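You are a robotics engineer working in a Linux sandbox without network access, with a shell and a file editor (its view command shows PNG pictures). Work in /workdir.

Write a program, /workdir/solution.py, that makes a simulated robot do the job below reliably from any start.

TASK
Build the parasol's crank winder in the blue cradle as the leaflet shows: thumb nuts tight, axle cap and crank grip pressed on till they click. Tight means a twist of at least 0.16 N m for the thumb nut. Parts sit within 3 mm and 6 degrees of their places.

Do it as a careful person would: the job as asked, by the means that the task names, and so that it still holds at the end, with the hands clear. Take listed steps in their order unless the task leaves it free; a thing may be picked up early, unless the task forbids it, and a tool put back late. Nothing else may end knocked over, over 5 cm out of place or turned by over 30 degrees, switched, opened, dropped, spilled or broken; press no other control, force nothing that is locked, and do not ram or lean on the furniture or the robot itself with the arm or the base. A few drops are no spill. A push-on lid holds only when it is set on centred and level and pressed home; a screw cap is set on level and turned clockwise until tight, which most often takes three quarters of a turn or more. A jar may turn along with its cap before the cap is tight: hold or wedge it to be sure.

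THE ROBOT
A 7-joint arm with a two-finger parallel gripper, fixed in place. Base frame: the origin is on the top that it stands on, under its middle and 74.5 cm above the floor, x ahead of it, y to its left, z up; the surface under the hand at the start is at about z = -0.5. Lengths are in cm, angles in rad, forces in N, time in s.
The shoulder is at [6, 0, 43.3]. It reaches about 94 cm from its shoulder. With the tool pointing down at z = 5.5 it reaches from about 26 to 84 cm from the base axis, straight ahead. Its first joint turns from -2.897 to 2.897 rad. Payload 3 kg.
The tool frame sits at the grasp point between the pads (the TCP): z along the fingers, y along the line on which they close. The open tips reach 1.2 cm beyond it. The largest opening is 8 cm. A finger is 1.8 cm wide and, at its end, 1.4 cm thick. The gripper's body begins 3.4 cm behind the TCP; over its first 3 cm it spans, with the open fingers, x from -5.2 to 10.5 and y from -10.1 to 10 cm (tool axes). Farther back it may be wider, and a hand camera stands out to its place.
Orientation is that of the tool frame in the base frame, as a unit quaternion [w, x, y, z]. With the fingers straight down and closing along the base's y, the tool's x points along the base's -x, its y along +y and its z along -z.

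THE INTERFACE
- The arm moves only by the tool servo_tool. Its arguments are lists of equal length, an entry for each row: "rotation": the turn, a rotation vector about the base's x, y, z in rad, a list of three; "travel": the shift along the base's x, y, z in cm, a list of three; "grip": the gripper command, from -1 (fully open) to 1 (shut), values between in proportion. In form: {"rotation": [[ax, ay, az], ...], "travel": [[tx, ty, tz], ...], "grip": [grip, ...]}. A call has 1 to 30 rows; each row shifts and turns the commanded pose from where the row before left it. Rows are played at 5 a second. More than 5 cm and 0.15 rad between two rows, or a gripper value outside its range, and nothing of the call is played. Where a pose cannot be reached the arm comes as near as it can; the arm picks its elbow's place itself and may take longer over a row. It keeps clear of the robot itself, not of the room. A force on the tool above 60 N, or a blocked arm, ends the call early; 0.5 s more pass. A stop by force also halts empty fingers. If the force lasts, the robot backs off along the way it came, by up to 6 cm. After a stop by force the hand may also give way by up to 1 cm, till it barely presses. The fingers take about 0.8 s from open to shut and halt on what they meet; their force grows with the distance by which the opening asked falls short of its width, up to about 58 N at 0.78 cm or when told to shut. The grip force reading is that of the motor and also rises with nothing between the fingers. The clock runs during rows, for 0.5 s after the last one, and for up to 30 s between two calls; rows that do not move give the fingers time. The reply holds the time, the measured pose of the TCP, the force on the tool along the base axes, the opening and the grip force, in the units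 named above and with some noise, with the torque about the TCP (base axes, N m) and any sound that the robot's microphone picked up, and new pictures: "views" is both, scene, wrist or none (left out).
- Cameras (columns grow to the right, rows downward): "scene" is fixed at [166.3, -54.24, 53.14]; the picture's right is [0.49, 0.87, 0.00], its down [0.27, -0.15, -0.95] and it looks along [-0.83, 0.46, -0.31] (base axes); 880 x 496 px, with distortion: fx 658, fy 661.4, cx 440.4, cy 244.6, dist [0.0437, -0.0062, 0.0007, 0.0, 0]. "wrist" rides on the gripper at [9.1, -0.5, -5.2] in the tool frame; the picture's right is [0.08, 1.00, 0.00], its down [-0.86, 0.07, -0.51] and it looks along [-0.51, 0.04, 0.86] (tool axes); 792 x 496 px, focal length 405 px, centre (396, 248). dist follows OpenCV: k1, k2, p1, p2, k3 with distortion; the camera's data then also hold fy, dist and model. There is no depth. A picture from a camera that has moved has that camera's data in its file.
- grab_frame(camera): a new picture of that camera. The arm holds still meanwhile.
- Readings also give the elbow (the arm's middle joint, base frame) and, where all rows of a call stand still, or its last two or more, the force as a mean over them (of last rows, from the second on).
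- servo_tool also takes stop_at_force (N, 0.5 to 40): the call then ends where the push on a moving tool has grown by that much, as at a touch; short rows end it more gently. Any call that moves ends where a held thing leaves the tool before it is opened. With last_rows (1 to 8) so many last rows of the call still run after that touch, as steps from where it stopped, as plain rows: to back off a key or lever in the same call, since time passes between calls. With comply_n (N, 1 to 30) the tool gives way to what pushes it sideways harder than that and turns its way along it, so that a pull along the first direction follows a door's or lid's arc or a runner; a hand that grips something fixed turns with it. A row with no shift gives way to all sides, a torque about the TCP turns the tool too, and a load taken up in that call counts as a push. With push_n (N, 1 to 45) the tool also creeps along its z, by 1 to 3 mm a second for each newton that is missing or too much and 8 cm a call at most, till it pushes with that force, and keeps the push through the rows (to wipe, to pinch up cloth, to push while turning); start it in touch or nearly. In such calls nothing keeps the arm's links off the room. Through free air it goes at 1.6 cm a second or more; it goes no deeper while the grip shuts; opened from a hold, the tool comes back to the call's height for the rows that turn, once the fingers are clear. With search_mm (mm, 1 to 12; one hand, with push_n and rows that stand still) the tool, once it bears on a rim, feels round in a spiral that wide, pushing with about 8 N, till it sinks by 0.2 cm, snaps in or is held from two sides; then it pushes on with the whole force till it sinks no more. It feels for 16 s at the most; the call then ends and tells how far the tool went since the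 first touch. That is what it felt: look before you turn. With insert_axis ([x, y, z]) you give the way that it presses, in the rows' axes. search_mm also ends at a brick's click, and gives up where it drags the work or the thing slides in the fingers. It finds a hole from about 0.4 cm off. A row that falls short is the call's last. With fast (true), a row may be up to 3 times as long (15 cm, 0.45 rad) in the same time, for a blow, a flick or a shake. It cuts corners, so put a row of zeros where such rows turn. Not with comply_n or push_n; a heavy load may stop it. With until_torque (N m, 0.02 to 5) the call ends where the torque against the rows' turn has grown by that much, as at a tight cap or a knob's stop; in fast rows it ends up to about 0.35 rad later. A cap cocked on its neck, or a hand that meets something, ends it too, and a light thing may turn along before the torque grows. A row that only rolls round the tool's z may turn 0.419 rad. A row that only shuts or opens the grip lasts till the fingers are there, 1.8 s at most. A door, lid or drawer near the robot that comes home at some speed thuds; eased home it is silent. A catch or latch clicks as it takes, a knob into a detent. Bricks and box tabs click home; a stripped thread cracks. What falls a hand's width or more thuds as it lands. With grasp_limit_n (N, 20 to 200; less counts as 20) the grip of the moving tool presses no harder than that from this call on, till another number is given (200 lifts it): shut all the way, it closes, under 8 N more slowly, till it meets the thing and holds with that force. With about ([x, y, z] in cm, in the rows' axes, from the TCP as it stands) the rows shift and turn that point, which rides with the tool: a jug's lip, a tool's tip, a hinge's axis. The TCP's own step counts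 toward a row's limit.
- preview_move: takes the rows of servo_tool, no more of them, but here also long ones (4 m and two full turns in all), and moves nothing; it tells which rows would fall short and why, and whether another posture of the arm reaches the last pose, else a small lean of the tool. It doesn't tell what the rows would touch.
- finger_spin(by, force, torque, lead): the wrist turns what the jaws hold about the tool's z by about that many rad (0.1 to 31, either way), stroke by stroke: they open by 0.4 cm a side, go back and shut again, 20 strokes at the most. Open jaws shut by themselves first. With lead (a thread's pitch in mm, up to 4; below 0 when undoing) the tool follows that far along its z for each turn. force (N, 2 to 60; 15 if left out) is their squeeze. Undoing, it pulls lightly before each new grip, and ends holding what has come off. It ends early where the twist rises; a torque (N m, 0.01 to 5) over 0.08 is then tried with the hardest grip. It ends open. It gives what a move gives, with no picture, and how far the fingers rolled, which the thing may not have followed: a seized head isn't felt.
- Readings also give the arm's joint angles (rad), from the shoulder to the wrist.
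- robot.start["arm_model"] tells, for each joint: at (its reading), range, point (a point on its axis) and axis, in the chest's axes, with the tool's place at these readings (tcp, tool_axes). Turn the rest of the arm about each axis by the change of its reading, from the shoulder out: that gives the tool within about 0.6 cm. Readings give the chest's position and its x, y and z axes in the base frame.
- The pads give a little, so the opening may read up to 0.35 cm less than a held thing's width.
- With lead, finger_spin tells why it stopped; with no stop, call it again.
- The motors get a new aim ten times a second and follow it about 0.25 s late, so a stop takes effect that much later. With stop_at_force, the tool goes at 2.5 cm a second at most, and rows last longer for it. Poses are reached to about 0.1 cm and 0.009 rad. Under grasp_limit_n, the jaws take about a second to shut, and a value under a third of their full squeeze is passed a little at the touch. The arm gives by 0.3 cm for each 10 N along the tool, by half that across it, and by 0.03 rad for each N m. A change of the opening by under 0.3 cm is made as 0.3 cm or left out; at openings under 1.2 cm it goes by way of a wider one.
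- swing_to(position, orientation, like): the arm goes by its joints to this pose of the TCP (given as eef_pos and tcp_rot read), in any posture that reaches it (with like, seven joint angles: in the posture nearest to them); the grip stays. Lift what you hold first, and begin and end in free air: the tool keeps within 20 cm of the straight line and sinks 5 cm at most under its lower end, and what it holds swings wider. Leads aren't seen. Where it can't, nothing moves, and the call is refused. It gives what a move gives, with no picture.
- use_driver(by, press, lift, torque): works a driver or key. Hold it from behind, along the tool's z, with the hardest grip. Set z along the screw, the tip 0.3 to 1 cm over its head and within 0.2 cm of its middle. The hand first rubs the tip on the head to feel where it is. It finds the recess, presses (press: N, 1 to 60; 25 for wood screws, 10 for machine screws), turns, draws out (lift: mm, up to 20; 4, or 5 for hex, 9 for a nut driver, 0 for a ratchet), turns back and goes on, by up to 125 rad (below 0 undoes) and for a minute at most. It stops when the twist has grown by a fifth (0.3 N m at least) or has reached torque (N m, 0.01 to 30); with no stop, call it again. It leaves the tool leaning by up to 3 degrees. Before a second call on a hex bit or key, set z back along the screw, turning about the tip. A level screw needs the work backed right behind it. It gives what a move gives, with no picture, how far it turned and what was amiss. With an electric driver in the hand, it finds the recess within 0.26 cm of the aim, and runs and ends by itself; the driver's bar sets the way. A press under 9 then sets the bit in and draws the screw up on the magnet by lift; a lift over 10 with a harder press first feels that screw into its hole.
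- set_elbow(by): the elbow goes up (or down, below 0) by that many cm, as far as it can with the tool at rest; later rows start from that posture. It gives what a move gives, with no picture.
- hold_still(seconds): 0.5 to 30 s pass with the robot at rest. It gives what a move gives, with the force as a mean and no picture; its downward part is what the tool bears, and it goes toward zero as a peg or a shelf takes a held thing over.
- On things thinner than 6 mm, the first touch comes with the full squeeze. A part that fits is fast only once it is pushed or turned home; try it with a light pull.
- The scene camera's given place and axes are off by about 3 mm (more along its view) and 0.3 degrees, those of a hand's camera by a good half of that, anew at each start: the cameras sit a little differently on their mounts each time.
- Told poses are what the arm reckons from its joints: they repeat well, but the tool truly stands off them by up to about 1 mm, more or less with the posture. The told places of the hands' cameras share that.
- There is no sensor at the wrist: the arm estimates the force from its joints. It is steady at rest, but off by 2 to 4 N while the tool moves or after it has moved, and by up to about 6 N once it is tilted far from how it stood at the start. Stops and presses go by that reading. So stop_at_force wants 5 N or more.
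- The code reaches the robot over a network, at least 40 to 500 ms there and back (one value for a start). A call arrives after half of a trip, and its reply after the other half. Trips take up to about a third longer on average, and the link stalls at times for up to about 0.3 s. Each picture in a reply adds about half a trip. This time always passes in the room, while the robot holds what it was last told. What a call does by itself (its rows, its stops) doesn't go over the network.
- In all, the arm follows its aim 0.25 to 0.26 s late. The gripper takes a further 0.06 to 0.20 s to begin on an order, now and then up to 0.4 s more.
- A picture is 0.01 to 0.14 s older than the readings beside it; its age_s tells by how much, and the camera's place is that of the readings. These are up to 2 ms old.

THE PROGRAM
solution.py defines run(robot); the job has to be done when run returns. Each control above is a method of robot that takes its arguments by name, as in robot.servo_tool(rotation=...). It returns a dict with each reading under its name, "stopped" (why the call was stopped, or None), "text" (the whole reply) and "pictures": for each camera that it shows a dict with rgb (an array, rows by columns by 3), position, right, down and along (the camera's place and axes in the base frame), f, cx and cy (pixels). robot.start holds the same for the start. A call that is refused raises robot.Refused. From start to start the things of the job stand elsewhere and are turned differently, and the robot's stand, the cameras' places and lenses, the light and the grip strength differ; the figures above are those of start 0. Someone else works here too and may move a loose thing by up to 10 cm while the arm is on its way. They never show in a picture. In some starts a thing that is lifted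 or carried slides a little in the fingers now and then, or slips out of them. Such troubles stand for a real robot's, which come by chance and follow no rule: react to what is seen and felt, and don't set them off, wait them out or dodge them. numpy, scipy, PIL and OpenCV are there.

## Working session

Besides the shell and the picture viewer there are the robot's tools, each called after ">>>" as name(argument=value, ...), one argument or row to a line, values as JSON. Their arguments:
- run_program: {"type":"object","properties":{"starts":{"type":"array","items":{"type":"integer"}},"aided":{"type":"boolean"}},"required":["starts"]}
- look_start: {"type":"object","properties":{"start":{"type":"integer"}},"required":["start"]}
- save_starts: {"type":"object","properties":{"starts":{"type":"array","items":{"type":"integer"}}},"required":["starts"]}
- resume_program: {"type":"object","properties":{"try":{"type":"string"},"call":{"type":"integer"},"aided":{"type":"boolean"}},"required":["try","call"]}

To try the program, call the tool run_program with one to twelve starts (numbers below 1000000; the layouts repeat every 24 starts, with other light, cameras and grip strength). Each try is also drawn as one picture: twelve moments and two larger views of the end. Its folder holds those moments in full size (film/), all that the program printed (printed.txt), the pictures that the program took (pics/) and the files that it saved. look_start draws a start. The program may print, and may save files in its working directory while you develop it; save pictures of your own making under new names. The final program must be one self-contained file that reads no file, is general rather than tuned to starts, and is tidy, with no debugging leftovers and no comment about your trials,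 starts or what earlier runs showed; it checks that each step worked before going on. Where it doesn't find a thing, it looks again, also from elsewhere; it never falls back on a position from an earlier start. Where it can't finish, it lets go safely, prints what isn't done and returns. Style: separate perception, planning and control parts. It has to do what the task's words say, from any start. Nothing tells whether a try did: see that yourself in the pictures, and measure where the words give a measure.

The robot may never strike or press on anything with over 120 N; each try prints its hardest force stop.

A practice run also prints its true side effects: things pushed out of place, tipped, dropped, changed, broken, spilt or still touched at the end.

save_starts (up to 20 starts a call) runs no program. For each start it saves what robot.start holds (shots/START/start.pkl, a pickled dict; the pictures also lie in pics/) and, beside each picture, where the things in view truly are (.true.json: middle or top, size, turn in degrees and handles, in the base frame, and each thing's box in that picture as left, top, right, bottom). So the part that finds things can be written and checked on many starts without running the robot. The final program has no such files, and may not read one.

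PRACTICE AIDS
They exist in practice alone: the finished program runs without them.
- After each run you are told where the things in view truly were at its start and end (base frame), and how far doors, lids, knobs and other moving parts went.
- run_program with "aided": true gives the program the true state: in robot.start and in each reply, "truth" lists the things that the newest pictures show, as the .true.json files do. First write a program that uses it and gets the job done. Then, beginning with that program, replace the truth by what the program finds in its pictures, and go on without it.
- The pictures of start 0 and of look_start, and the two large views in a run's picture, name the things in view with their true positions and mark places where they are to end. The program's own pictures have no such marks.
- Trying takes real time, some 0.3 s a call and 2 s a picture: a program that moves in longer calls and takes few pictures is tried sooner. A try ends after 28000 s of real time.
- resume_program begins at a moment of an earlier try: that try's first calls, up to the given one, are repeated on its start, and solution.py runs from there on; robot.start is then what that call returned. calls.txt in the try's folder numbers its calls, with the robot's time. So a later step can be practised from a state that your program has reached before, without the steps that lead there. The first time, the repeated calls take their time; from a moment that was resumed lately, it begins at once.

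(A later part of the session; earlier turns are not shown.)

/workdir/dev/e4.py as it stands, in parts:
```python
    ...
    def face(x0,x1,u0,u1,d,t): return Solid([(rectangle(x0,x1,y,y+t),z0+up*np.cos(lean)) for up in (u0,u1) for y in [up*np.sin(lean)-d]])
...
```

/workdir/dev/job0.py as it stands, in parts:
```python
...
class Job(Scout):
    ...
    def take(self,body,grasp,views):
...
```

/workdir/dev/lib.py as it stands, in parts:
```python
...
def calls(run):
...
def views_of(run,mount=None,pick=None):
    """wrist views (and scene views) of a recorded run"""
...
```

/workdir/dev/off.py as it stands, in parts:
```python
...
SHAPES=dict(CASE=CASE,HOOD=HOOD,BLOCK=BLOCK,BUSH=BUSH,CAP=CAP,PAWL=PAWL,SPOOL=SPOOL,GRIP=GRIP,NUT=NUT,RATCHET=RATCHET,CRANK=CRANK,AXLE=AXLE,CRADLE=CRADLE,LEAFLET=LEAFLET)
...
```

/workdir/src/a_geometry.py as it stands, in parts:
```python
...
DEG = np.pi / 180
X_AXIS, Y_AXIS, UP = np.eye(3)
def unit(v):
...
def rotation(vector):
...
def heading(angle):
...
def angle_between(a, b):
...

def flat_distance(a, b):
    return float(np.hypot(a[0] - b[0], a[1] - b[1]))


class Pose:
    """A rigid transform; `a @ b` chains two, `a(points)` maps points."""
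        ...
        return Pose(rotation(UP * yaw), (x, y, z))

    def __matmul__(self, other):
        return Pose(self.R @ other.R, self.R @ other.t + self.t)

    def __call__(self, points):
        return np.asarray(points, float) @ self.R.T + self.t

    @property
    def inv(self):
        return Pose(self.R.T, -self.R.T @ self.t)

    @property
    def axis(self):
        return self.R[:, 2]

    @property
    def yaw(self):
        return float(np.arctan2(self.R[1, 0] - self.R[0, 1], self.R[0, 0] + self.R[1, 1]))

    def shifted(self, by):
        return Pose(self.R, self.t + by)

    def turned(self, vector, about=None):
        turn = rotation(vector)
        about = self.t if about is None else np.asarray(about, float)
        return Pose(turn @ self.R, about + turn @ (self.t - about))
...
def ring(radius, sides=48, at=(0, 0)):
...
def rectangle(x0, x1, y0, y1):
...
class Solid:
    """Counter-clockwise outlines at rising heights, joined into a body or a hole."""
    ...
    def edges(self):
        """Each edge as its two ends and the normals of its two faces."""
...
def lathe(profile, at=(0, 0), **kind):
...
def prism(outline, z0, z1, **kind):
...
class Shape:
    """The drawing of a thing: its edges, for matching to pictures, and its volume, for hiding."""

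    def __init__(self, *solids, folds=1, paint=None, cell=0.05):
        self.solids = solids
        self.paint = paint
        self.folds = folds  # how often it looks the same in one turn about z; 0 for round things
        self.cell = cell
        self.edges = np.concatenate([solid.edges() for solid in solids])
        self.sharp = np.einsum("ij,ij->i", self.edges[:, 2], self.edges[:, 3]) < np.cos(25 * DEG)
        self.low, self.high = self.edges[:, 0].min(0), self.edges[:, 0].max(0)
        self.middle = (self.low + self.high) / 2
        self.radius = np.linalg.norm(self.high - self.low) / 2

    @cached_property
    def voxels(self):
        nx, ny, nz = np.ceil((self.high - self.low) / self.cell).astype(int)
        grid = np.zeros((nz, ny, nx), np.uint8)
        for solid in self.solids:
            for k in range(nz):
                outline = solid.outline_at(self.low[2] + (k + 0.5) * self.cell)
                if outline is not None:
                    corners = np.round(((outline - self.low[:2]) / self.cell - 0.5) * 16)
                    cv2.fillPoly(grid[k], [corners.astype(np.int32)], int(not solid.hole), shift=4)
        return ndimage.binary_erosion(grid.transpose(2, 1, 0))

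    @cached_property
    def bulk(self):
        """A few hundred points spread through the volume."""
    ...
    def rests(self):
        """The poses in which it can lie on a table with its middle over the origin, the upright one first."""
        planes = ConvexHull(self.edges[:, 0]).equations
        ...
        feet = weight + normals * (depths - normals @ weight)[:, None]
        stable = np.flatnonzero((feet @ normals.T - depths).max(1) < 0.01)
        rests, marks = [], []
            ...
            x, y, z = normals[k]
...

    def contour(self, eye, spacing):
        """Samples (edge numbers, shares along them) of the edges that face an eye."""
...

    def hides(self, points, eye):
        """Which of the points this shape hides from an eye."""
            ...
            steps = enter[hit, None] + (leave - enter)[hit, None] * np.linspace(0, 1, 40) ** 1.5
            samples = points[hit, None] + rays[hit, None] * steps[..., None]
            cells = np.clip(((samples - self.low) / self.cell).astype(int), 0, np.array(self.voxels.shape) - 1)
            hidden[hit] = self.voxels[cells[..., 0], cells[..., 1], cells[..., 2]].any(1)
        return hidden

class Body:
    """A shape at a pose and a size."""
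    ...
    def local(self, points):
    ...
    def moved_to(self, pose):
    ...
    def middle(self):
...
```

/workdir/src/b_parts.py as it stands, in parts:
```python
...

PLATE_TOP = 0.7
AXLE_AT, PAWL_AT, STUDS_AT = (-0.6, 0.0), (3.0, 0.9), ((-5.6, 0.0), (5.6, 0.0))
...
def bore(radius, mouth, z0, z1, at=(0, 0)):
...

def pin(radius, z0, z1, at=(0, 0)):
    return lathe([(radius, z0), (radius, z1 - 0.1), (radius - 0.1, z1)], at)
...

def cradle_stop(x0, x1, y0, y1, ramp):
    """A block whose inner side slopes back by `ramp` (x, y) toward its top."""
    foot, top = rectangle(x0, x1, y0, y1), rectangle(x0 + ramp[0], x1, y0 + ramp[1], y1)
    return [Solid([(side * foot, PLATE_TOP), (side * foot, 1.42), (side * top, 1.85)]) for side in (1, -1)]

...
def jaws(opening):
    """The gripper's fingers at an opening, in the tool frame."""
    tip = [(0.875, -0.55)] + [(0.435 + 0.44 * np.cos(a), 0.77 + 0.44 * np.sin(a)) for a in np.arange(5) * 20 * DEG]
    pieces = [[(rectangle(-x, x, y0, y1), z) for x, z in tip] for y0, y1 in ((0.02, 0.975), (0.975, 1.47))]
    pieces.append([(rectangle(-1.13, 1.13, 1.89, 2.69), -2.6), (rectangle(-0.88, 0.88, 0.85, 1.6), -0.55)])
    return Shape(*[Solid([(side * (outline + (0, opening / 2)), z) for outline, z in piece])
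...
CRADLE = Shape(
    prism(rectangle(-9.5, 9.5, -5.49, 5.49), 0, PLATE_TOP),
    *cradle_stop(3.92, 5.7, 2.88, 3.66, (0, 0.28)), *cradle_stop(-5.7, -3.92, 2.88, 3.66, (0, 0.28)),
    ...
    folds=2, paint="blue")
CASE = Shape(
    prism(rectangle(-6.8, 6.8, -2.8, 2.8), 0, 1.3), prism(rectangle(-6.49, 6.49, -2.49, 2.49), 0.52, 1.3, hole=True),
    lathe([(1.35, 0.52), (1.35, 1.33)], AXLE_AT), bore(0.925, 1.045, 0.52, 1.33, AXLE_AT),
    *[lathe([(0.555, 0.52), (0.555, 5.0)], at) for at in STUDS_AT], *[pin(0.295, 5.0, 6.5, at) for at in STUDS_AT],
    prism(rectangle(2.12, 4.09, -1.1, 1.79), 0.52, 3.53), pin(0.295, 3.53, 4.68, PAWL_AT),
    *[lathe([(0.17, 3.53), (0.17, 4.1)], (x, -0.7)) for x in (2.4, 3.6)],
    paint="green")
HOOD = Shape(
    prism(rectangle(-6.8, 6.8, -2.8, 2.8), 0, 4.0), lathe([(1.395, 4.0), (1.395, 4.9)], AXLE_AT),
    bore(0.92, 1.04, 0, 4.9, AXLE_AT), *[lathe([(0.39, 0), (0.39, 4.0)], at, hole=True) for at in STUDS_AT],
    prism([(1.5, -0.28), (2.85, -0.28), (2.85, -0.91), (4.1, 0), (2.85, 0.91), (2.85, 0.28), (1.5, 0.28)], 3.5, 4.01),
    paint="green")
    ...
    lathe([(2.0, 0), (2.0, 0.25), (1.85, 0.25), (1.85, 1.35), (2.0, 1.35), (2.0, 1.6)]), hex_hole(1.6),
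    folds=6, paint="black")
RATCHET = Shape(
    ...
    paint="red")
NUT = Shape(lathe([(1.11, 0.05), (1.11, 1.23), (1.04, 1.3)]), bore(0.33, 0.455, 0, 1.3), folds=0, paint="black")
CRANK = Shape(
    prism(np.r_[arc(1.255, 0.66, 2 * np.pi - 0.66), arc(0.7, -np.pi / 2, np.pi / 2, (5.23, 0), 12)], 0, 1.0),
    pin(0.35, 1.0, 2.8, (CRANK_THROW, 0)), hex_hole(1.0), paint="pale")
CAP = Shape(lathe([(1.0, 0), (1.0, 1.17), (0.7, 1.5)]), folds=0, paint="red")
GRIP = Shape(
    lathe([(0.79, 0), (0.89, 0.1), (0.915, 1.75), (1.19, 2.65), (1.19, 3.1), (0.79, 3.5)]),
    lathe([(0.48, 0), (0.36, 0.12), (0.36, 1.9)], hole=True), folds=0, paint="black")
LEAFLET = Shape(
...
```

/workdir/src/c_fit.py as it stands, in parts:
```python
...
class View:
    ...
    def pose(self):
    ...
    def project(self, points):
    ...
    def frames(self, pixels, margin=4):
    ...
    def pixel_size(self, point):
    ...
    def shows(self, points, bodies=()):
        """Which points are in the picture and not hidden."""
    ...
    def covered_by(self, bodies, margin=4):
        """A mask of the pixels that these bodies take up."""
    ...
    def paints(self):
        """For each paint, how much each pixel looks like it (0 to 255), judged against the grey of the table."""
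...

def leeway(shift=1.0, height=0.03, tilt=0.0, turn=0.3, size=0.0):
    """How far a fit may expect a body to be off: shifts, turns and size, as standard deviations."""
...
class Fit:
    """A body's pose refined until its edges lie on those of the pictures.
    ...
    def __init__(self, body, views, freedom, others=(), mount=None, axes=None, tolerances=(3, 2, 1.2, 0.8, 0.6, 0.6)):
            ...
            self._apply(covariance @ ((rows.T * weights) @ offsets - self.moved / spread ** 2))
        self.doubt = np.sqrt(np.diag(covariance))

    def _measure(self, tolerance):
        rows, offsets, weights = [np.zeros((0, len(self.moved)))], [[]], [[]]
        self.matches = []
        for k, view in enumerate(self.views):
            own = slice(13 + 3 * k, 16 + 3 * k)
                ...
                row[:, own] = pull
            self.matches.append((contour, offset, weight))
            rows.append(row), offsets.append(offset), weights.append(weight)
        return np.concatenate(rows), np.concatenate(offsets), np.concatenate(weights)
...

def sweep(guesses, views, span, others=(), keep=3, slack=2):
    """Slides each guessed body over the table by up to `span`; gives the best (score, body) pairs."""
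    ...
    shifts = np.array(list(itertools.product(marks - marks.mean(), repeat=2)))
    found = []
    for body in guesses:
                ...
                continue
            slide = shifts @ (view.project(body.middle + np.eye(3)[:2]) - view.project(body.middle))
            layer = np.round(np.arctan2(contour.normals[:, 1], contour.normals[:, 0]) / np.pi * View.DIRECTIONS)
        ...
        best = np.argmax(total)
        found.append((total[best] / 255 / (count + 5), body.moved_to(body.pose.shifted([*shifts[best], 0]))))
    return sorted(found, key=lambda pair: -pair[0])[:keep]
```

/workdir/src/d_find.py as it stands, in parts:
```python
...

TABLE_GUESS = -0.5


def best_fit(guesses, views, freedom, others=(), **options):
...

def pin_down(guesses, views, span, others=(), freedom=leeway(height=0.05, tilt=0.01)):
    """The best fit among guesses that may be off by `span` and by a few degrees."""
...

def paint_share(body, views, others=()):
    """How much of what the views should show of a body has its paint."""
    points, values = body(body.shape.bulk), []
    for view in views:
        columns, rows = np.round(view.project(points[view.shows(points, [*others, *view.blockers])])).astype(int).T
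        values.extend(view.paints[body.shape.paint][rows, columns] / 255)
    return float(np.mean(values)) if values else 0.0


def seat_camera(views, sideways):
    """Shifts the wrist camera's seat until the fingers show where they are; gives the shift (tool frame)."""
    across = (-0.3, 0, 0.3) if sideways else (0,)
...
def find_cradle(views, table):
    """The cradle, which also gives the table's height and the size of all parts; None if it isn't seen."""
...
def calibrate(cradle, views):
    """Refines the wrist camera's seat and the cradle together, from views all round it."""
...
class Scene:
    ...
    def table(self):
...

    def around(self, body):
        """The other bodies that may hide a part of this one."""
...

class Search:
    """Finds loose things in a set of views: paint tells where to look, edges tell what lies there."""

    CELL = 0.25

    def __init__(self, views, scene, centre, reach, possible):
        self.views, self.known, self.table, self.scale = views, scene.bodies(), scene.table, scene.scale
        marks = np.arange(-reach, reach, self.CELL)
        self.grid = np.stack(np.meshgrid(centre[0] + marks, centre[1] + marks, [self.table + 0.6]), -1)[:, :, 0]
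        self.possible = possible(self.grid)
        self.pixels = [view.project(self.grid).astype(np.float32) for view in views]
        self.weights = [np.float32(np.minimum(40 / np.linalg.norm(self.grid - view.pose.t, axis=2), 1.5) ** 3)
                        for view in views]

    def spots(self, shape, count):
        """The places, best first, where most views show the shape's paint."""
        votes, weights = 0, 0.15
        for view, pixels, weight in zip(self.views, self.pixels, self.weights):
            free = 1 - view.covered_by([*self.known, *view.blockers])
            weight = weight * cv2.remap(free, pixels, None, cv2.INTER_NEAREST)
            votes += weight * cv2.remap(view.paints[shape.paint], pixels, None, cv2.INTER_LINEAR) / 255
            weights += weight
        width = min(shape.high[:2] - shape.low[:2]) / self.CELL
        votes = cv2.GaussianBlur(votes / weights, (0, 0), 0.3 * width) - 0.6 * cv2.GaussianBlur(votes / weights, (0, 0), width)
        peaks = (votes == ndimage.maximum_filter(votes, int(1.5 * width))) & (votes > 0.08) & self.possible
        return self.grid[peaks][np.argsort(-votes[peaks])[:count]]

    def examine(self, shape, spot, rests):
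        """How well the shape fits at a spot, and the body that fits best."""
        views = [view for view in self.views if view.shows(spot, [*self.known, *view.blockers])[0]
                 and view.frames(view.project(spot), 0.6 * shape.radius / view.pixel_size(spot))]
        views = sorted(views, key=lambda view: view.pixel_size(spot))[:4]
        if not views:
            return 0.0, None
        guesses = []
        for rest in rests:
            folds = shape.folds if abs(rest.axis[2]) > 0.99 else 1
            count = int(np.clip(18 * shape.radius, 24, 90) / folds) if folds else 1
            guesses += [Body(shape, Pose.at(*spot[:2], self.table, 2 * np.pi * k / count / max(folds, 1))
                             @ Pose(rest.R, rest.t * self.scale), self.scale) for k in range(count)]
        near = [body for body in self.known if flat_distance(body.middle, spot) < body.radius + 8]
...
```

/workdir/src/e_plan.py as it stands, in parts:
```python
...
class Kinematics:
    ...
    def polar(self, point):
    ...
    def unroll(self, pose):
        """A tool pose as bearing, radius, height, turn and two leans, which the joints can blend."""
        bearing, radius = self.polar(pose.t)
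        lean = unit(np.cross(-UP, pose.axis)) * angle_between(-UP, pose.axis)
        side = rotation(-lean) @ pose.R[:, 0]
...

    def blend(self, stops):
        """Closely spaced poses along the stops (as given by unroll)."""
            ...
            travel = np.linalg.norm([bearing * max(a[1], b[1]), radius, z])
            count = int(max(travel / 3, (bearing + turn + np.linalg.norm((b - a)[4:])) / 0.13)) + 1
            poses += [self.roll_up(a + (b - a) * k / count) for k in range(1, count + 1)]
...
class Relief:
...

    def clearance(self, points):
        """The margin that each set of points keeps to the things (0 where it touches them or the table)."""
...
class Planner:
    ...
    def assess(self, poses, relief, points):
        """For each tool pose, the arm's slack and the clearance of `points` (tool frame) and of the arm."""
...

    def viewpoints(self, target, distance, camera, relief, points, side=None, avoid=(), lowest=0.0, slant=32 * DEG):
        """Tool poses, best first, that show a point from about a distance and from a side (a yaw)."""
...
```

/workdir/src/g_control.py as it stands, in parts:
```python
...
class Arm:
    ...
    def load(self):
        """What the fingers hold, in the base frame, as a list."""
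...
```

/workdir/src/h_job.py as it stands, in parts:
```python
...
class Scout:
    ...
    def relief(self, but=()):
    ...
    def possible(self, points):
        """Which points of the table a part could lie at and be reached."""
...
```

```bash
cd /workdir && python3 - <<'E'
s=open('src/b_parts.py').read()
s=s.replace("PLATE_TOP = 0.7","PLATE_TOP = 0.8").replace("(side * foot, 1.42), (side * top, 1.85)","(side * foot, 1.52), (side * top, 1.95)")
s=s.replace('''def cradle_stop(''','''def slab(x, y, height, bevel=0.09):
    return Solid([(rectangle(d - x, x - d, d - y, y - d), z) for d, z in ((bevel, 0), (0, bevel), (0, height))])


def cradle_stop(''')
s=s.replace("prism(rectangle(-9.5, 9.5, -5.49, 5.49), 0, PLATE_TOP),","slab(9.5, 5.49, PLATE_TOP),")
a=s.index("CASE = Shape("); b=s.index("HOOD = Shape(")
s=s[:a]+'''CASE = Shape(
    slab(6.8, 2.8, 1.4), prism(rectangle(-6.49, 6.49, -2.49, 2.49), 0.6, 1.4, hole=True),
    lathe([(1.35, 0.6), (1.35, 1.4)], AXLE_AT), bore(0.925, 1.045, 0.6, 1.4, AXLE_AT),
    *[lathe([(0.555, 0.6), (0.555, 5.1)], at) for at in STUDS_AT], *[pin(0.295, 5.1, 6.5, at) for at in STUDS_AT],
    prism(rectangle(2.12, 4.09, -1.1, 1.79), 0.6, 3.61), pin(0.295, 3.61, 4.76, PAWL_AT),
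    *[lathe([(0.17, 3.61), (0.17, 4.19)], (x, -0.7)) for x in (2.4, 3.6)],
    paint="green")
'''+s[b:]
s=s.replace('''    prism(rectangle(-6.8, 6.8, -2.8, 2.8), 0, 4.0), lathe([(1.395, 4.0), (1.395, 4.9)], AXLE_AT),
    bore(0.92, 1.04, 0, 4.9, AXLE_AT), *[lathe([(0.39, 0), (0.39, 4.0)], at, hole=True) for at in STUDS_AT],
    prism([(1.5, -0.28), (2.85, -0.28), (2.85, -0.91), (4.1, 0), (2.85, 0.91), (2.85, 0.28), (1.5, 0.28)], 3.5, 4.01),''','''    prism(rectangle(-6.8, 6.8, -2.8, 2.8), 0, 4.0), prism(rectangle(-6.5, 6.5, -2.5, 2.5), 0, 3.7, hole=True),
    lathe([(1.395, 4.0), (1.395, 4.9)], AXLE_AT), bore(0.92, 1.04, 3.7, 4.9, AXLE_AT),
    *[lathe([(0.39, 3.7), (0.39, 4.0)], at, hole=True) for at in STUDS_AT],
    prism([(1.5, -0.28), (2.85, -0.28), (2.85, -0.91), (4.1, 0), (2.85, 0.91), (2.85, 0.28), (1.5, 0.28)], 3.8, 4.01),''')
s=s.replace('''NUT = Shape(lathe([(1.11, 0.05), (1.11, 1.23), (1.04, 1.3)]), bore(0.33, 0.455, 0, 1.3), folds=0, paint="black")''','''NUT = Shape(
    lathe([(1.05, 0), (1.11, 0.06), (1.11, 1.23), (1.04, 1.3)]), bore(0.33, 0.455, 0, 1.3),
    folds=0, reversible=True, paint="black")''')
s=s.replace('''    folds=6, paint="black")''','''    folds=6, reversible=True, paint="black")''')
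s=s.replace('''CAP = Shape(lathe([(1.0, 0), (1.0, 1.17), (0.7, 1.5)]), folds=0, paint="red")''','''CAP = Shape(lathe([(1.0, 0), (1.0, 1.17), (0.7, 1.5)]), socket(0.41, 1.0), folds=0, paint="red")''')
s=s.replace("lathe([(0.48, 0), (0.36, 0.12), (0.36, 1.9)], hole=True)","socket(0.36, 1.9)")
s=s.replace('''def pin(''','''def socket(radius, depth):
    return lathe([(radius + 0.12, 0), (radius, 0.12), (radius, depth)], hole=True)


def pin(''')
open('src/b_parts.py','w').write(s)
s=open('src/a_geometry.py').read()
s=s.replace("folds=1, paint=None, cell=0.05):","folds=1, reversible=False, paint=None, cell=0.05):").replace("        self.cell = cell\n","        self.reversible = reversible  # whether it is the same upside down\n        self.cell = cell\n")
s=s.replace("stable = np.flatnonzero((feet @ normals.T - depths).max(1) < 0.01)","stable = np.flatnonzero(((feet @ normals.T - depths).max(1) < 0.01) & (normals[:, 2] * self.reversible < 0.1))")
open('src/a_geometry.py','w').write(s)
E
cat > dev/q.py <<'E'
from off import *
for k,sh in SHAPES.items():
    if k not in('CRADLE','LEAFLET'): print(k,[tuple((-r.R[2]).round(2).tolist()) for r in sh.rests])
H={'brass bush':1.4,'cord spool':1.6,'crank arm':2.8,'green winder case':6.5,'ratchet wheel':1.3,'red axle cap':1.5,'red pawl':1.1,'thumb nut':1.3,'wooden axle block':2.6}
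for run in ['012_start0']+['013_start%d'%k for k in (1,3,4,7,10,11,12)]:
    W,S=views_of(run,pick=range(1,12)); 
    W=[v for v in W][1:]; ov=[v for v in W if v.tool.t[2]>38][:3]; cl=[v for v in W if v.n>ov[-1].n][:5]
    seat_camera(ov,True); cr=find_cradle(cl,-0.5); f=calibrate(cr,ov+cl); s=f.body.scale
    T=[t for t in calls(run)[0][2]['truth'] if t['name'] in H and t['tilt']==0]
    z=[x for t in T for x in (t['foot_top_z'][0],t['centre'][2]-H[t['name']]*s/2,t['foot_top_z'][1]-H[t['name']]*s)]
    print(run,round(f.support,2),round(s,3),'err %.3f'%(f.body.pose.t[2]-(max(z)+min(z))/2),W[0].mount.error.t)
E
python3 dev/q.py
```

```text
CASE [(0.0, -0.0, -1.0), (0.0, -1.0, -0.0), (1.0, 0.0, -0.0), (0.0, 1.0, -0.0), (-1.0, 0.0, -0.0), (0.0, 0.91, 0.42), (0.0, -0.89, 0.45), (0.0, 0.0, 1.0)]
HOOD [(0.0, -0.0, -1.0), (-1.0, 0.0, -0.0), (0.0, -1.0, -0.0), (0.0, 1.0, -0.0), (1.0, 0.0, -0.0), (0.0, -0.54, 0.84), (0.0, 0.0, 1.0)]
BLOCK [(0.0, -0.0, -1.0), (0.0, -1.0, -0.0), (-1.0, 0.0, -0.0), (0.0, 0.0, 1.0)]
BUSH [(0.0, -0.0, -1.0), (0.5, 0.5, -0.71), (-0.12, 0.88, -0.46), (-0.13, -0.99, -0.0), (0.0, 0.0, 1.0)]
CAP [(0.0, -0.0, -1.0), (-0.61, 0.79, -0.0), (-0.68, -0.28, 0.67), (0.0, 0.0, 1.0)]
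PAWL [(0.0, -0.0, -1.0), (-0.77, -0.64, -0.0), (0.0, -1.0, -0.0), (0.97, -0.25, -0.0), (-0.37, 0.93, -0.0), (0.59, 0.81, -0.0), (0.16, 0.99, -0.0), (0.0, 0.0, 1.0)]
SPOOL [(0.0, -0.0, -1.0), (0.87, -0.5, 0.0), (-0.5, -0.87, -0.0), (0.92, -0.38, -0.0), (0.38, -0.92, -0.0), (0.92, 0.38, -0.0), (0.99, 0.13, 0.0), (0.97, 0.26, -0.0), (0.71, 0.71, -0.0)]
GRIP [(0.0, -0.0, -1.0), (0.98, 0.13, -0.12), (-0.18, 0.68, 0.71), (0.0, 0.0, 1.0)]
NUT [(0.0, -0.0, -1.0), (0.5, -0.87, -0.0)]
RATCHET [(0.0, -0.0, -1.0), (0.98, 0.21, -0.0), (-0.95, 0.31, 0.0), (0.0, 0.0, 1.0)]
CRANK [(0.0, -0.0, -1.0), (1.0, 0.0, -0.0), (-1.0, 0.0, -0.0), (0.11, -0.99, -0.0), (0.11, 0.99, 0.0), (0.98, 0.0, 0.21), (-0.2, 0.48, 0.86), (-0.2, -0.48, 0.86), (-0.25, 0.28, 0.93), (-0.25, -0.28, 0.93), (-0.28, -0.07, 0.96)]
AXLE [(0.0, -0.0, -1.0), (-0.5, 0.87, -0.0), (0.0, 0.0, 1.0)]
012_start0 0.73 1.003 err -0.089 [-0.206 -0.274  0.071]
013_start1 0.7 1.075 err -0.047 [-0.164 -0.189 -0.016]
013_start3 0.71 1.007 err -0.189 [-0.287 -0.133 -0.228]
013_start4 0.7 1.065 err -0.047 [-0.139 -0.139 -0.131]
013_start7 0.71 1.06 err -0.041 [-0.085 -0.165 -0.267]
013_start10 0.72 0.989 err -0.140 [-0.166 -0.19  -0.228]
013_start11 0.73 0.927 err -0.119 [-0.198 -0.256  0.266]
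013_start12 0.75 1.084 err -0.164 [-0.124 -0.133 -0.018]
```

```bash
cd /workdir && cp -r src dev/src_old && python3 - <<'E'
import re
def edit(path,*pairs):
    s=open(path).read()
    for a,b in pairs:
        if isinstance(a,tuple):
            i=s.index(a[0]); j=s.index(a[1],i) if a[1] else len(s); s=s[:i]+b+s[j:]
        else:
            assert s.count(a)==1,(path,a,s.count(a)); s=s.replace(a,b)
    open(path,'w').write(s)
import inspect
open('dev/ed.py','w').write('''def edit(path,*pairs):
    path='/workdir/'+path; s=open(path).read()
    for a,b in pairs:
        if isinstance(a,tuple):
            i=s.index(a[0]); j=s.index(a[1],i) if a[1] else len(s); s=s[:i]+b+s[j:]
        else:
            assert s.count(a)==1,(path,a,s.count(a)); s=s.replace(a,b)
    open(path,'w').write(s)
''')
edit('src/b_parts.py',
("[(0.875, -0.55)] + [(0.435 + 0.44 * np.cos(a), 0.77 +","[(0.875, -0.65)] + [(0.435 + 0.44 * np.cos(a), 0.67 +"),
("2.69), -2.6), (rectangle(-0.88, 0.88, 0.85, 1.6), -0.55)","2.69), -2.7), (rectangle(-0.88, 0.88, 0.85, 1.6), -0.65)"))
edit('src/a_geometry.py',
(("    @cached_property\n    def rests","    def contour"),'''    def lying_on(self, downs, apart):
        """Poses on a table, the middle over the origin, with each distinct one of these directions pointing down."""
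        poses, marks = [], []
        for down in downs[np.argsort(downs[:, 2])]:
            x, y, z = down
            mark = np.hypot(x, y) * heading(self.folds * np.arctan2(y, x)) + z * UP
            if z * self.reversible < 0.1 and all(angle_between(mark, other) > apart for other in marks):
                turn = rotation(turn_between(down, -UP))
                poses.append(Pose(turn, [*(-turn @ self.middle)[:2], (self.edges[:, 0] @ down).max()]))
                marks.append(mark)
        return poses

    @cached_property
    def rests(self):
        """The poses in which it can lie by itself, the upright one first."""
        planes = ConvexHull(self.edges[:, 0]).equations
        normals, depths, weight = planes[:, :3], -planes[:, 3], self.bulk.mean(0)
        feet = weight + normals * (depths - normals @ weight)[:, None]
        return self.lying_on(normals[(feet @ normals.T - depths).max(1) < 0.01], 12 * DEG)

    @cached_property
    def leanings(self):
        """Poses leaning every which way."""
        z = np.linspace(-1, 1, 500)
        downs = np.array([np.sqrt(1 - z[k] ** 2) * heading(2.4 * k) + z[k] * UP for k in range(len(z))])
        return self.lying_on(downs, (18 if self.folds else 9) * DEG)

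'''),
('''def flat_distance(''','''def turn_between(a, b):
    """The rotation vector that takes one direction to another."""
    return unit(np.cross(a + 1e-9, b)) * angle_between(a, b)


def flat_distance('''),
('''    @property
    def radius(self):
        return self.shape.radius * self.scale''','''    @property
    def radius(self):
        return self.shape.radius * self.scale

    @property
    def lowest(self):
        return self(self.shape.edges[:, 0])[:, 2].min()

    @property
    def tilt(self):
        return angle_between(self.pose.axis, UP)'''))
edit('src/c_fit.py',
(("def sweep(","    found = []"),'''def sweep(guesses, views, span, others=(), keep=3, slack=2, along=(X_AXIS, Y_AXIS)):
    """Slides each guessed body along these directions by up to `span`; gives the best (score, body) pairs."""
    pixel = min(view.pixel_size(guesses[0].middle) for view in views)
    marks = np.arange(-span, span + 1e-9, max(slack * pixel, span / 25))
    shifts = np.array(list(itertools.product(marks - marks.mean(), repeat=len(along))))
'''),
("body.middle + np.eye(3)[:2])","body.middle + along)"),
("shifted([*shifts[best], 0])","shifted(shifts[best] @ along)"),
('''    def _measure(self, tolerance):''','''    @cached_property
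    def score(self):
        """How sure it is, by edges and by paint, that the body is there (0 to 1)."""
        in_sight = self.count * self.views[0].pixel_size(self.body.middle) / self.body.radius / 2
        return self.support * min(1.0, in_sight) * min(1.0, paint_share(self.body, self.views, self.others) / 0.5)

    def _measure(self, tolerance):'''),
("        self.doubt = np.sqrt(np.diag(covariance))\n",""),("        self.matches = []\n",""),("            self.matches.append((contour, offset, weight))\n",""),
('''def leeway(''','''def paint_share(body, views, others=()):
    """How much of what the views should show of a body has its paint."""
    points, values = body(body.shape.bulk), []
    for view in views:
        blockers = [blocker for blocker in view.blockers if blocker.shape is not body.shape]
        columns, rows = np.round(view.project(points[view.shows(points, [*others, *blockers])])).astype(int).T
        values.extend(view.paints[body.shape.paint][rows, columns] / 255)
    return float(np.mean(values)) if values else 0.0


def leeway('''))
edit('src/d_find.py',
(("def paint_share","def seat_camera"),'''def all_turns(shape, scale, rests, at, step=0.35):
    """A body at a place in each of these rests, turned all round by steps of about so many cm at its rim."""
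    bodies = []
    for rest in rests:
        folds = shape.folds if abs(rest.axis[2]) > 0.99 else 1
        count = int(np.clip(2 * np.pi * shape.radius / step, 24, 90) / folds) if folds else 1
        bodies += [Body(shape, Pose.at(*at, 2 * np.pi * k / count / max(folds, 1)) @ Pose(rest.R, rest.t * scale), scale)
                   for k in range(count)]
    return bodies


def measure(body, views, others):
    """The best fit to close pictures of a thing that lies about where this body does, on whichever face."""
    at, span = (*body.middle[:2], body.lowest), 0.8 + 0.2 * body.radius
    fit = max((pin_down(all_turns(body.shape, body.scale, [rest], at), views, span, others, LYING)
               for rest in body.shape.rests), key=lambda fit: fit.score + 0.03 * (fit.body.tilt < 0.1))
    leaning = pin_down([body, fit.body], views, 0.5, others, LEANING)
    return leaning if leaning.score > fit.score + 0.06 else fit


def measure_held(body, view, others):
    """The fit of a part between the fingers, where it may have slid or swung."""
    axes, pads = view.tool.R, view.tool([0, 0, 0.4])
    options = dict(axes=axes, tolerances=(5, 3, 2, 1.2, 0.8, 0.6))
    fit = Fit(body, [view], [0.1, 0.05, 0.05, 0.01, 0.03, 0.05, 1e-5], others, **options)
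    swung = [body.moved_to(body.pose.turned(axes[:, 1] * angle * DEG, pads)) for angle in range(-30, 31, 3)]
    guesses = [guess for _, guess in sweep(swung, [view], 1.0, others, keep=5, slack=3, along=axes.T[::2])]
    slid = best_fit(guesses, [view], [0.3, 0.05, 0.3, 0.02, 0.1, 0.1, 1e-5], others, **options)
    return slid if slid.support > max(fit.support + 0.1, 0.4) else fit


'''),
("TABLE_GUESS = -0.5\n","TABLE_GUESS = -0.5\nLYING, LEANING = leeway(height=0.06, tilt=0.005), leeway(height=0.5, tilt=0.2)\n"),
("freedom=leeway(height=0.05, tilt=0.01)):","freedom=LYING):"),
('''    def around(self, body):''','''    def replace(self, old, new):
        self.cradle = new if old is self.cradle else self.cradle
        self.loose, self.built = ([new if b is old else b for b in bodies] for bodies in (self.loose, self.built))
        return new

    def around(self, body):'''),
(("class Search:",None),'''class Search:
    """Finds things that lie on the table: paint tells where to look, edges tell what lies there."""

    CELL = 0.25
    HEIGHTS = (0.6,)

    def __init__(self, views, scene, centre, reach, possible):
        self.views, self.scene = views, scene
        marks = np.arange(-reach, reach, self.CELL)
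        z, x, y = np.meshgrid(scene.table + np.array(self.HEIGHTS), centre[0] + marks, centre[1] + marks, indexing="ij")
        self.grid = np.stack([x, y, z], -1).reshape(-1, len(marks), 3)
        self.possible = possible(self.grid)
        self.pixels = [view.project(self.grid).astype(np.float32) for view in views]
        self.weights = [np.float32(np.minimum(40 / np.linalg.norm(self.grid - view.pose.t, axis=2), 1.5) ** 3)
                        for view in views]

    def ignored(self, shape):
        """The bodies whose pixels say nothing about where the shape is."""
        return self.scene.bodies()

    def spots(self, shape, count):
        """The places, best first, where most views show the shape's paint."""
        votes, weights = 0, 0.15
        for view, pixels, weight in zip(self.views, self.pixels, self.weights):
            free = 1 - view.covered_by([*self.ignored(shape), *view.blockers])
            weight = weight * cv2.remap(free, pixels, None, cv2.INTER_NEAREST)
            votes += weight * cv2.remap(view.paints[shape.paint], pixels, None, cv2.INTER_LINEAR) / 255
            weights += weight
        width, votes = min(shape.high[:2] - shape.low[:2]) / self.CELL, votes / weights
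        votes = cv2.GaussianBlur(votes, (0, 0), 0.3 * width) - 0.6 * cv2.GaussianBlur(votes, (0, 0), width)
        layers, apart = votes.reshape(len(self.HEIGHTS), -1, votes.shape[1]), int(1.5 * width)
        peaks = votes == ndimage.maximum_filter(layers, (3, apart, apart)).reshape(votes.shape)
        peaks &= (votes > 0.08) & self.possible
        return self.grid[peaks][np.argsort(-votes[peaks])[:count]]

    def sightings(self, shape, count):
        """For each likely spot: the spot, the nearest views that show it, and the bodies round it."""
        known = self.scene.bodies()
        for spot in self.spots(shape, count):
            views = [view for view in self.views if view.shows(spot, [*known, *view.blockers])[0]
                     and view.frames(view.project(spot), 0.6 * shape.radius / view.pixel_size(spot))]
            if views:
                yield (spot, sorted(views, key=lambda view: view.pixel_size(spot))[:4],
                       [body for body in known if flat_distance(body.middle, spot) < body.radius + 8])

    def fits(self, shape):
        sightings = list(self.sightings(shape, 8))
        for rests, (spot, views, near) in itertools.product((shape.rests[:1], shape.rests[1:]), sightings):
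            guesses = all_turns(shape, self.scene.scale, rests, (*spot[:2], self.scene.table))
            yield pin_down(guesses, views, 0.2 + 0.85 * shape.radius, near)

    def find(self, shape, least=0.36, sure=0.5):
        """The best fit of a shape where nothing is known to be, or None."""
        found = None
        for fit in self.fits(shape):
            if fit.score > least and not self.scene.overlaps(fit.body):
                least, found = fit.score, fit
            if least >= sure:
                break
        return found


class FallenSearch(Search):
    """Finds a thing that has come to lie on or against others."""

    HEIGHTS = (0.8, 1.6, 2.4, 3.4, 4.6, 5.8, 7.0, 8.4, 10.0)

    def ignored(self, shape):
        return [body for body in self.scene.bodies() if body.shape.paint in (shape.paint, None)]

    def fits(self, shape):
        for spot, views, near in self.sightings(shape, 4):
            guesses = [body.moved_to(body.pose.shifted(spot - body.middle))
                       for body in all_turns(shape, self.scene.scale, shape.leanings, spot, step=1.2)]
            guesses = [body for _, body in sweep(guesses, views[:1], 0.7 * shape.radius, near, keep=60, slack=3)]
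            sight = unit(spot - views[0].pose.t)
            guesses = [body for _, body in sweep(guesses, views, 2.5, near, keep=12, slack=3, along=[sight])]
            yield max((Fit(body, views, LEANING, near, tolerances=(6, 4, 3, 2, 1.2, 0.8, 0.6)) for body in guesses),
                      key=lambda fit: fit.score)
'''),
('''    def replace(self, old, new):''','''    def overlaps(self, body):
        """Whether a good share of a body would lie inside known ones."""
        points = body(body.shape.bulk)
        return sum(other.shape.holds(other.local(points)).mean() for other in self.around(body)) > 0.15

    def replace(self, old, new):'''))
edit('src/a_geometry.py',
('''    def hides(self, points, eye):''','''    def holds(self, points):
        """Which of the points lie inside."""
        cells = np.clip(((points - self.low) / self.cell).astype(int), 0, np.array(self.voxels.shape) - 1)
        return self.voxels[cells[..., 0], cells[..., 1], cells[..., 2]]

    def hides(self, points, eye):'''),
(("            samples = points[hit, None]","        return hidden"),"            hidden[hit] = self.holds(points[hit, None] + rays[hit, None] * steps[..., None]).any(1)\n"))
edit('src/e_plan.py',
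("lean = unit(np.cross(-UP, pose.axis)) * angle_between(-UP, pose.axis)","lean = turn_between(-UP, pose.axis)"),
("def blend(self, stops):","def blend(self, stops, stride=3.0):"),("max(travel / 3,","max(travel / stride,"),
(("    def clearance(self, points):","        kept = "),'''    def _cells(self, points):
        cells = np.clip(((points[..., :2] - self.CORNER) / self.CELL).astype(int), 0, np.array(self.SIZE) - 1)
        return cells[..., 0] * self.SIZE[1] + cells[..., 1]

    def beneath(self, points):
        """How high the things near each point stand above the table."""
        return self.layers[-1].take(self._cells(points)) / 100

    def clearance(self, points):
        """The margin that each set of points keeps to the things (0 where it touches them or the table)."""
        cells, above = self._cells(points), 100 * (points[..., 2] - self.table)
'''),
('''    def viewpoints(self''','''    def low_routes(self, start, goal, relief, points, load):
        """Ways to carry a load (points in the tool frame), best first: low, and over bare table where that can be."""
        kinematics, found = self.kinematics, []
        a, b = kinematics.unroll(start), kinematics.unroll(goal)
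        for via in [(start.t + goal.t) / 2, *ring(11, 12, goal.t[:2])]:
            c = np.r_[kinematics.polar(via), b[2:]]
            c[3:] -= (b - a)[3:] * np.clip(1 - flat_distance(start.t, via) / 10, 0, 0.5)
            poses = kinematics.blend([stop * (1, 1, 0, 1, 1, 1) for stop in (a, a, c, b)], stride=1.5)
            swept = np.array([pose(points) for pose in poses])
            heights = ndimage.maximum_filter((relief.beneath(swept) + 1.2 - swept[..., 2]).max(1), 3)
            below = relief.beneath(np.array([pose(load) for pose in poses])).max(1)
            poses = [pose.shifted(UP * (relief.table + height)) for pose, height in zip(poses, heights)]
            found.append((np.sum(heights + 2 * below + 4 * (below > 0)), [start, *poses, goal]))
        for _, poses in sorted(found, key=lambda pair: pair[0]):
            route = kinematics.blend([kinematics.unroll(pose) for pose in poses], stride=2.0)
            slack, clearance = self.assess(route, relief, points)
            if slack.min() >= 0 and clearance.min() > 0:
                yield route

    def viewpoints(self'''))
E
python3 - <<'E'
import sys; sys.path.insert(0,'/workdir/dev')
from off import *
print({k:(len(s.rests),len(s.leanings),len(all_turns(s,1,s.leanings,(0,0,0),1.2))) for k,s in SHAPES.items() if k not in('CRADLE','LEAFLET')})
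L=pickle.load(open('/workdir/dev/layouts.pkl','rb')); print(type(L), str(L[0] if not isinstance(L,dict) else list(L.items())[0])[:900])
E
cat dev/e4.py dev/e3.py | head -70
```

```text
{'CASE': (8, 94, 3948), 'HOOD': (7, 94, 3760), 'BLOCK': (4, 84, 2004), 'BUSH': (5, 20, 434), 'CAP': (4, 20, 434), 'PAWL': (8, 94, 2256), 'SPOOL': (9, 49, 1156), 'GRIP': (4, 20, 434), 'NUT': (2, 11, 241), 'RATCHET': (4, 88, 2092), 'CRANK': (11, 94, 2256), 'AXLE': (3, 88, 2092)}
<class 'dict'> (0, [{'name': 'green winder case', 'centre': [85.3, -0.9, 2.8], 'size': [13.6, 5.6, 6.5], 'yaw': -65.0, 'tilt': 0, 'foot_top_z': [-0.5, 6.0], 'box': [490, 346, 597, 462]}, {'name': 'brass bush', 'centre': [34.5, 18.6, 0.2], 'size': [2.5, 2.5, 1.4], 'yaw': 53.0, 'tilt': 0, 'foot_top_z': [-0.5, 0.9], 'box': [455, 252, 469, 263]}, {'name': 'hex axle', 'centre': [75.0, 16.3, 4.0], 'size': [1.0, 1.2, 8.2], 'yaw': -59.0, 'tilt': 0, 'foot_top_z': [-0.1, 8.1], 'box': [599, 286, 610, 332]}, {'name': 'cord spool', 'centre': [51.2, 1.6, 0.3], 'size': [4.0, 4.0, 1.6], 'yaw': 104.0, 'tilt': 0, 'foot_top_z': [-0.5, 1.1], 'box': [407, 295, 434, 316]}, {'name': 'ratchet wheel', 'centre': [39.9, 28.4, 0.1], 'size': [3.5, 3.5, 1.3], 'yaw': 32.0, 'tilt': 0, 'foot_top_z': [-0.5, 0.8], 'box': [513, 251, 533, 263]}, {'name': 'red pawl', 'centre': [37.5, 9.7, 0.0], 'size': [2.7, 2.8, 1.1], 'yaw': 21.0, 'tilt':
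from e1 import *
from d3 import plane
M=pickle.load(open('/workdir/dev/mounts.pkl','rb'))
def leaflet(w=20.,top=29.7,z0=0.1,lean=32*DEG,x0=8.3,x1=19.0,u0=1.4,u1=7.4,x2=-4.,x3=7.):
    def face(x0,x1,u0,u1,d,t): return Solid([(rectangle(x0,x1,y,y+t),z0+up*np.cos(lean)) for up in (u0,u1) for y in [up*np.sin(lean)-d]])
    return Shape(face(-w,w,0,top,0,0.3),face(x0,x1,u0,u1,0.01,0.02),face(x2,x3,u0,u1,0.01,0.02),cell=0.2)
if __name__=='__main__':
  out=[]
  for run in RUNS[:4]:
    s=int(run.split('start')[1]); m=Mount(); m.error=Pose(*M[run][:2]); W,S=views_of(run,m,range(2,6))
    t=[t for t in LAY[s] if t['name']=='leaflet'][0]; sc=t['size'][0]/40; print(t['size'])
    lp=Pose.at(*t['centre'][:2],t['foot_top_z'][0],t['yaw']*DEG)@Pose.at(y=-t['size'][1]/2)
    b=Body(LEAFLET,lp,sc); v=max(W,key=lambda v:len(Contour(b,v)))
    out.append(plane(v,b,(0,0,0.1),X_AXIS,np.array([0,np.sin(32*DEG),np.cos(32*DEG)]),(-22,22),(-2,32),16,step=1,g=0.7)[::-1])
  mont(out[1:3],2,'/workdir/view/m1.png')
from e1 import *
data=[]; M={}
for run in RUNS:
    s=int(run.split('start')[1]); sc,z=info(s); W,S=views_of(run,Mount(),range(3,12)); V=W[3:9]; best=None
    for dz in (-0.3,0,0.3):
        m=Mount(); m.error=Pose(t=(-0.16,-0.16,-0.1))
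        for v in W: v.mount=m
        b=Body(CRADLE,guess_cradle(V[0],z+dz),sc)
        b=sweep([b.moved_to(b.pose.turned(UP*a*DEG)) for a in (-2,-1,0,1,2)],V,0.8)[0][1]
        f=Fit(b,W,leeway(height=0.5,size=0.1),mount=m,tolerances=(3,2,1.5,1,0.8,0.6,0.6))
        if best is None or f.support>best.support: best=f
    m=best.mount; b=best.body
    for v in W: v.mount=m
    m.error=m.error@Pose(t=V[0].pose.R.T@(UP*(z-b.pose.t[2])))
    print(run,'sc %.4f %.4f'%(sc,b.scale/sc),'dz %.3f'%(b.pose.t[2]-z),'sup %.2f'%best.support,m.error.t,rotation_vector(m.error.R)/DEG)
    M[run]=(m.error.R,m.error.t,b.pose.R,b.pose.t*(1,1,0)+UP*z,b.scale)
    for v in V[:4]:
        data.append((v,[f.pose for f in v.blockers],RUNS.index(run))); v.blockers=[]; v._edge_maps={}
pickle.dump(M,open('/workdir/dev/mounts.pkl','wb'))
P={k:v.default for k,v in inspect.signature(finger).parameters.items()}; P.update(w=0.865,w2=0.865,z0=-0.6,tip=1.16,y0=-0.03,y1=0.895,y2=1.38,s0=0.79,s1=1.54,t0=1.78,t1=2.55,ws=.83,wt=1.13); keys=[k for k in P if k not in('w2','zs')]
sh=finger(**P); off0=np.zeros((8,3))
for tol in (3,2,2,1.5,1,0.8,0.7,0.6,0.6):
    D=[(finger(**{**P,k:P[k]+1e-3}).edges-sh.edges)/1e-3 for k in keys]; n=len(keys)
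    H=np.zeros((n+24,)*2); g=np.zeros(len(H)); sup=[]
    for v,poses,j in data:
        idx=np.r_[np.arange(n),n+3*j+np.arange(3)]
        for p in poses:
            b=Body(sh,p.shifted(v.tool.R@off0[j])); c=Contour(b,v)
            if len(c)<5: continue
            off,w=c.match(2*tol+2,tol); pts=b(c.points); pull=c.pull(pts)
            A=np.c_[np.array([(((d[c.edge,0]*(1-c.share[:,None])+d[c.edge,1]*c.share[:,None])@p.R.T)*pull).sum(1) for d in D]).T,pull@v.tool.R]
            H[np.ix_(idx,idx)]+=(A.T*w)@A/4; g[idx]+=(A.T*w)@off/4; sup.append(w.mean())
    k=np.arange(n,n+24); H[k,k]+=0.02**-2; g[k]-=off0.ravel()/0.02**2
    H[np.arange(n),np.arange(n)]+=100
    x=np.linalg.solve(H,g)
    for q,k in enumerate(keys): P[k]+=x[q]
    off0+=x[n:].reshape(-1,3); sh=finger(**P)
print(', '.join(f'{k}={P[k]:.3f}' for k in keys)); print(np.mean(sup)); print(off0)
mont([overlay(v,[Body(sh,p[k%2].shifted(v.tool.R@off0[j]))],330,zoom=0.6,centre=p[k%2]([0,0.8,0])) for k,(v,p,j) in enumerate(data[::4])],4,'/workdir/view/m1.png')
```

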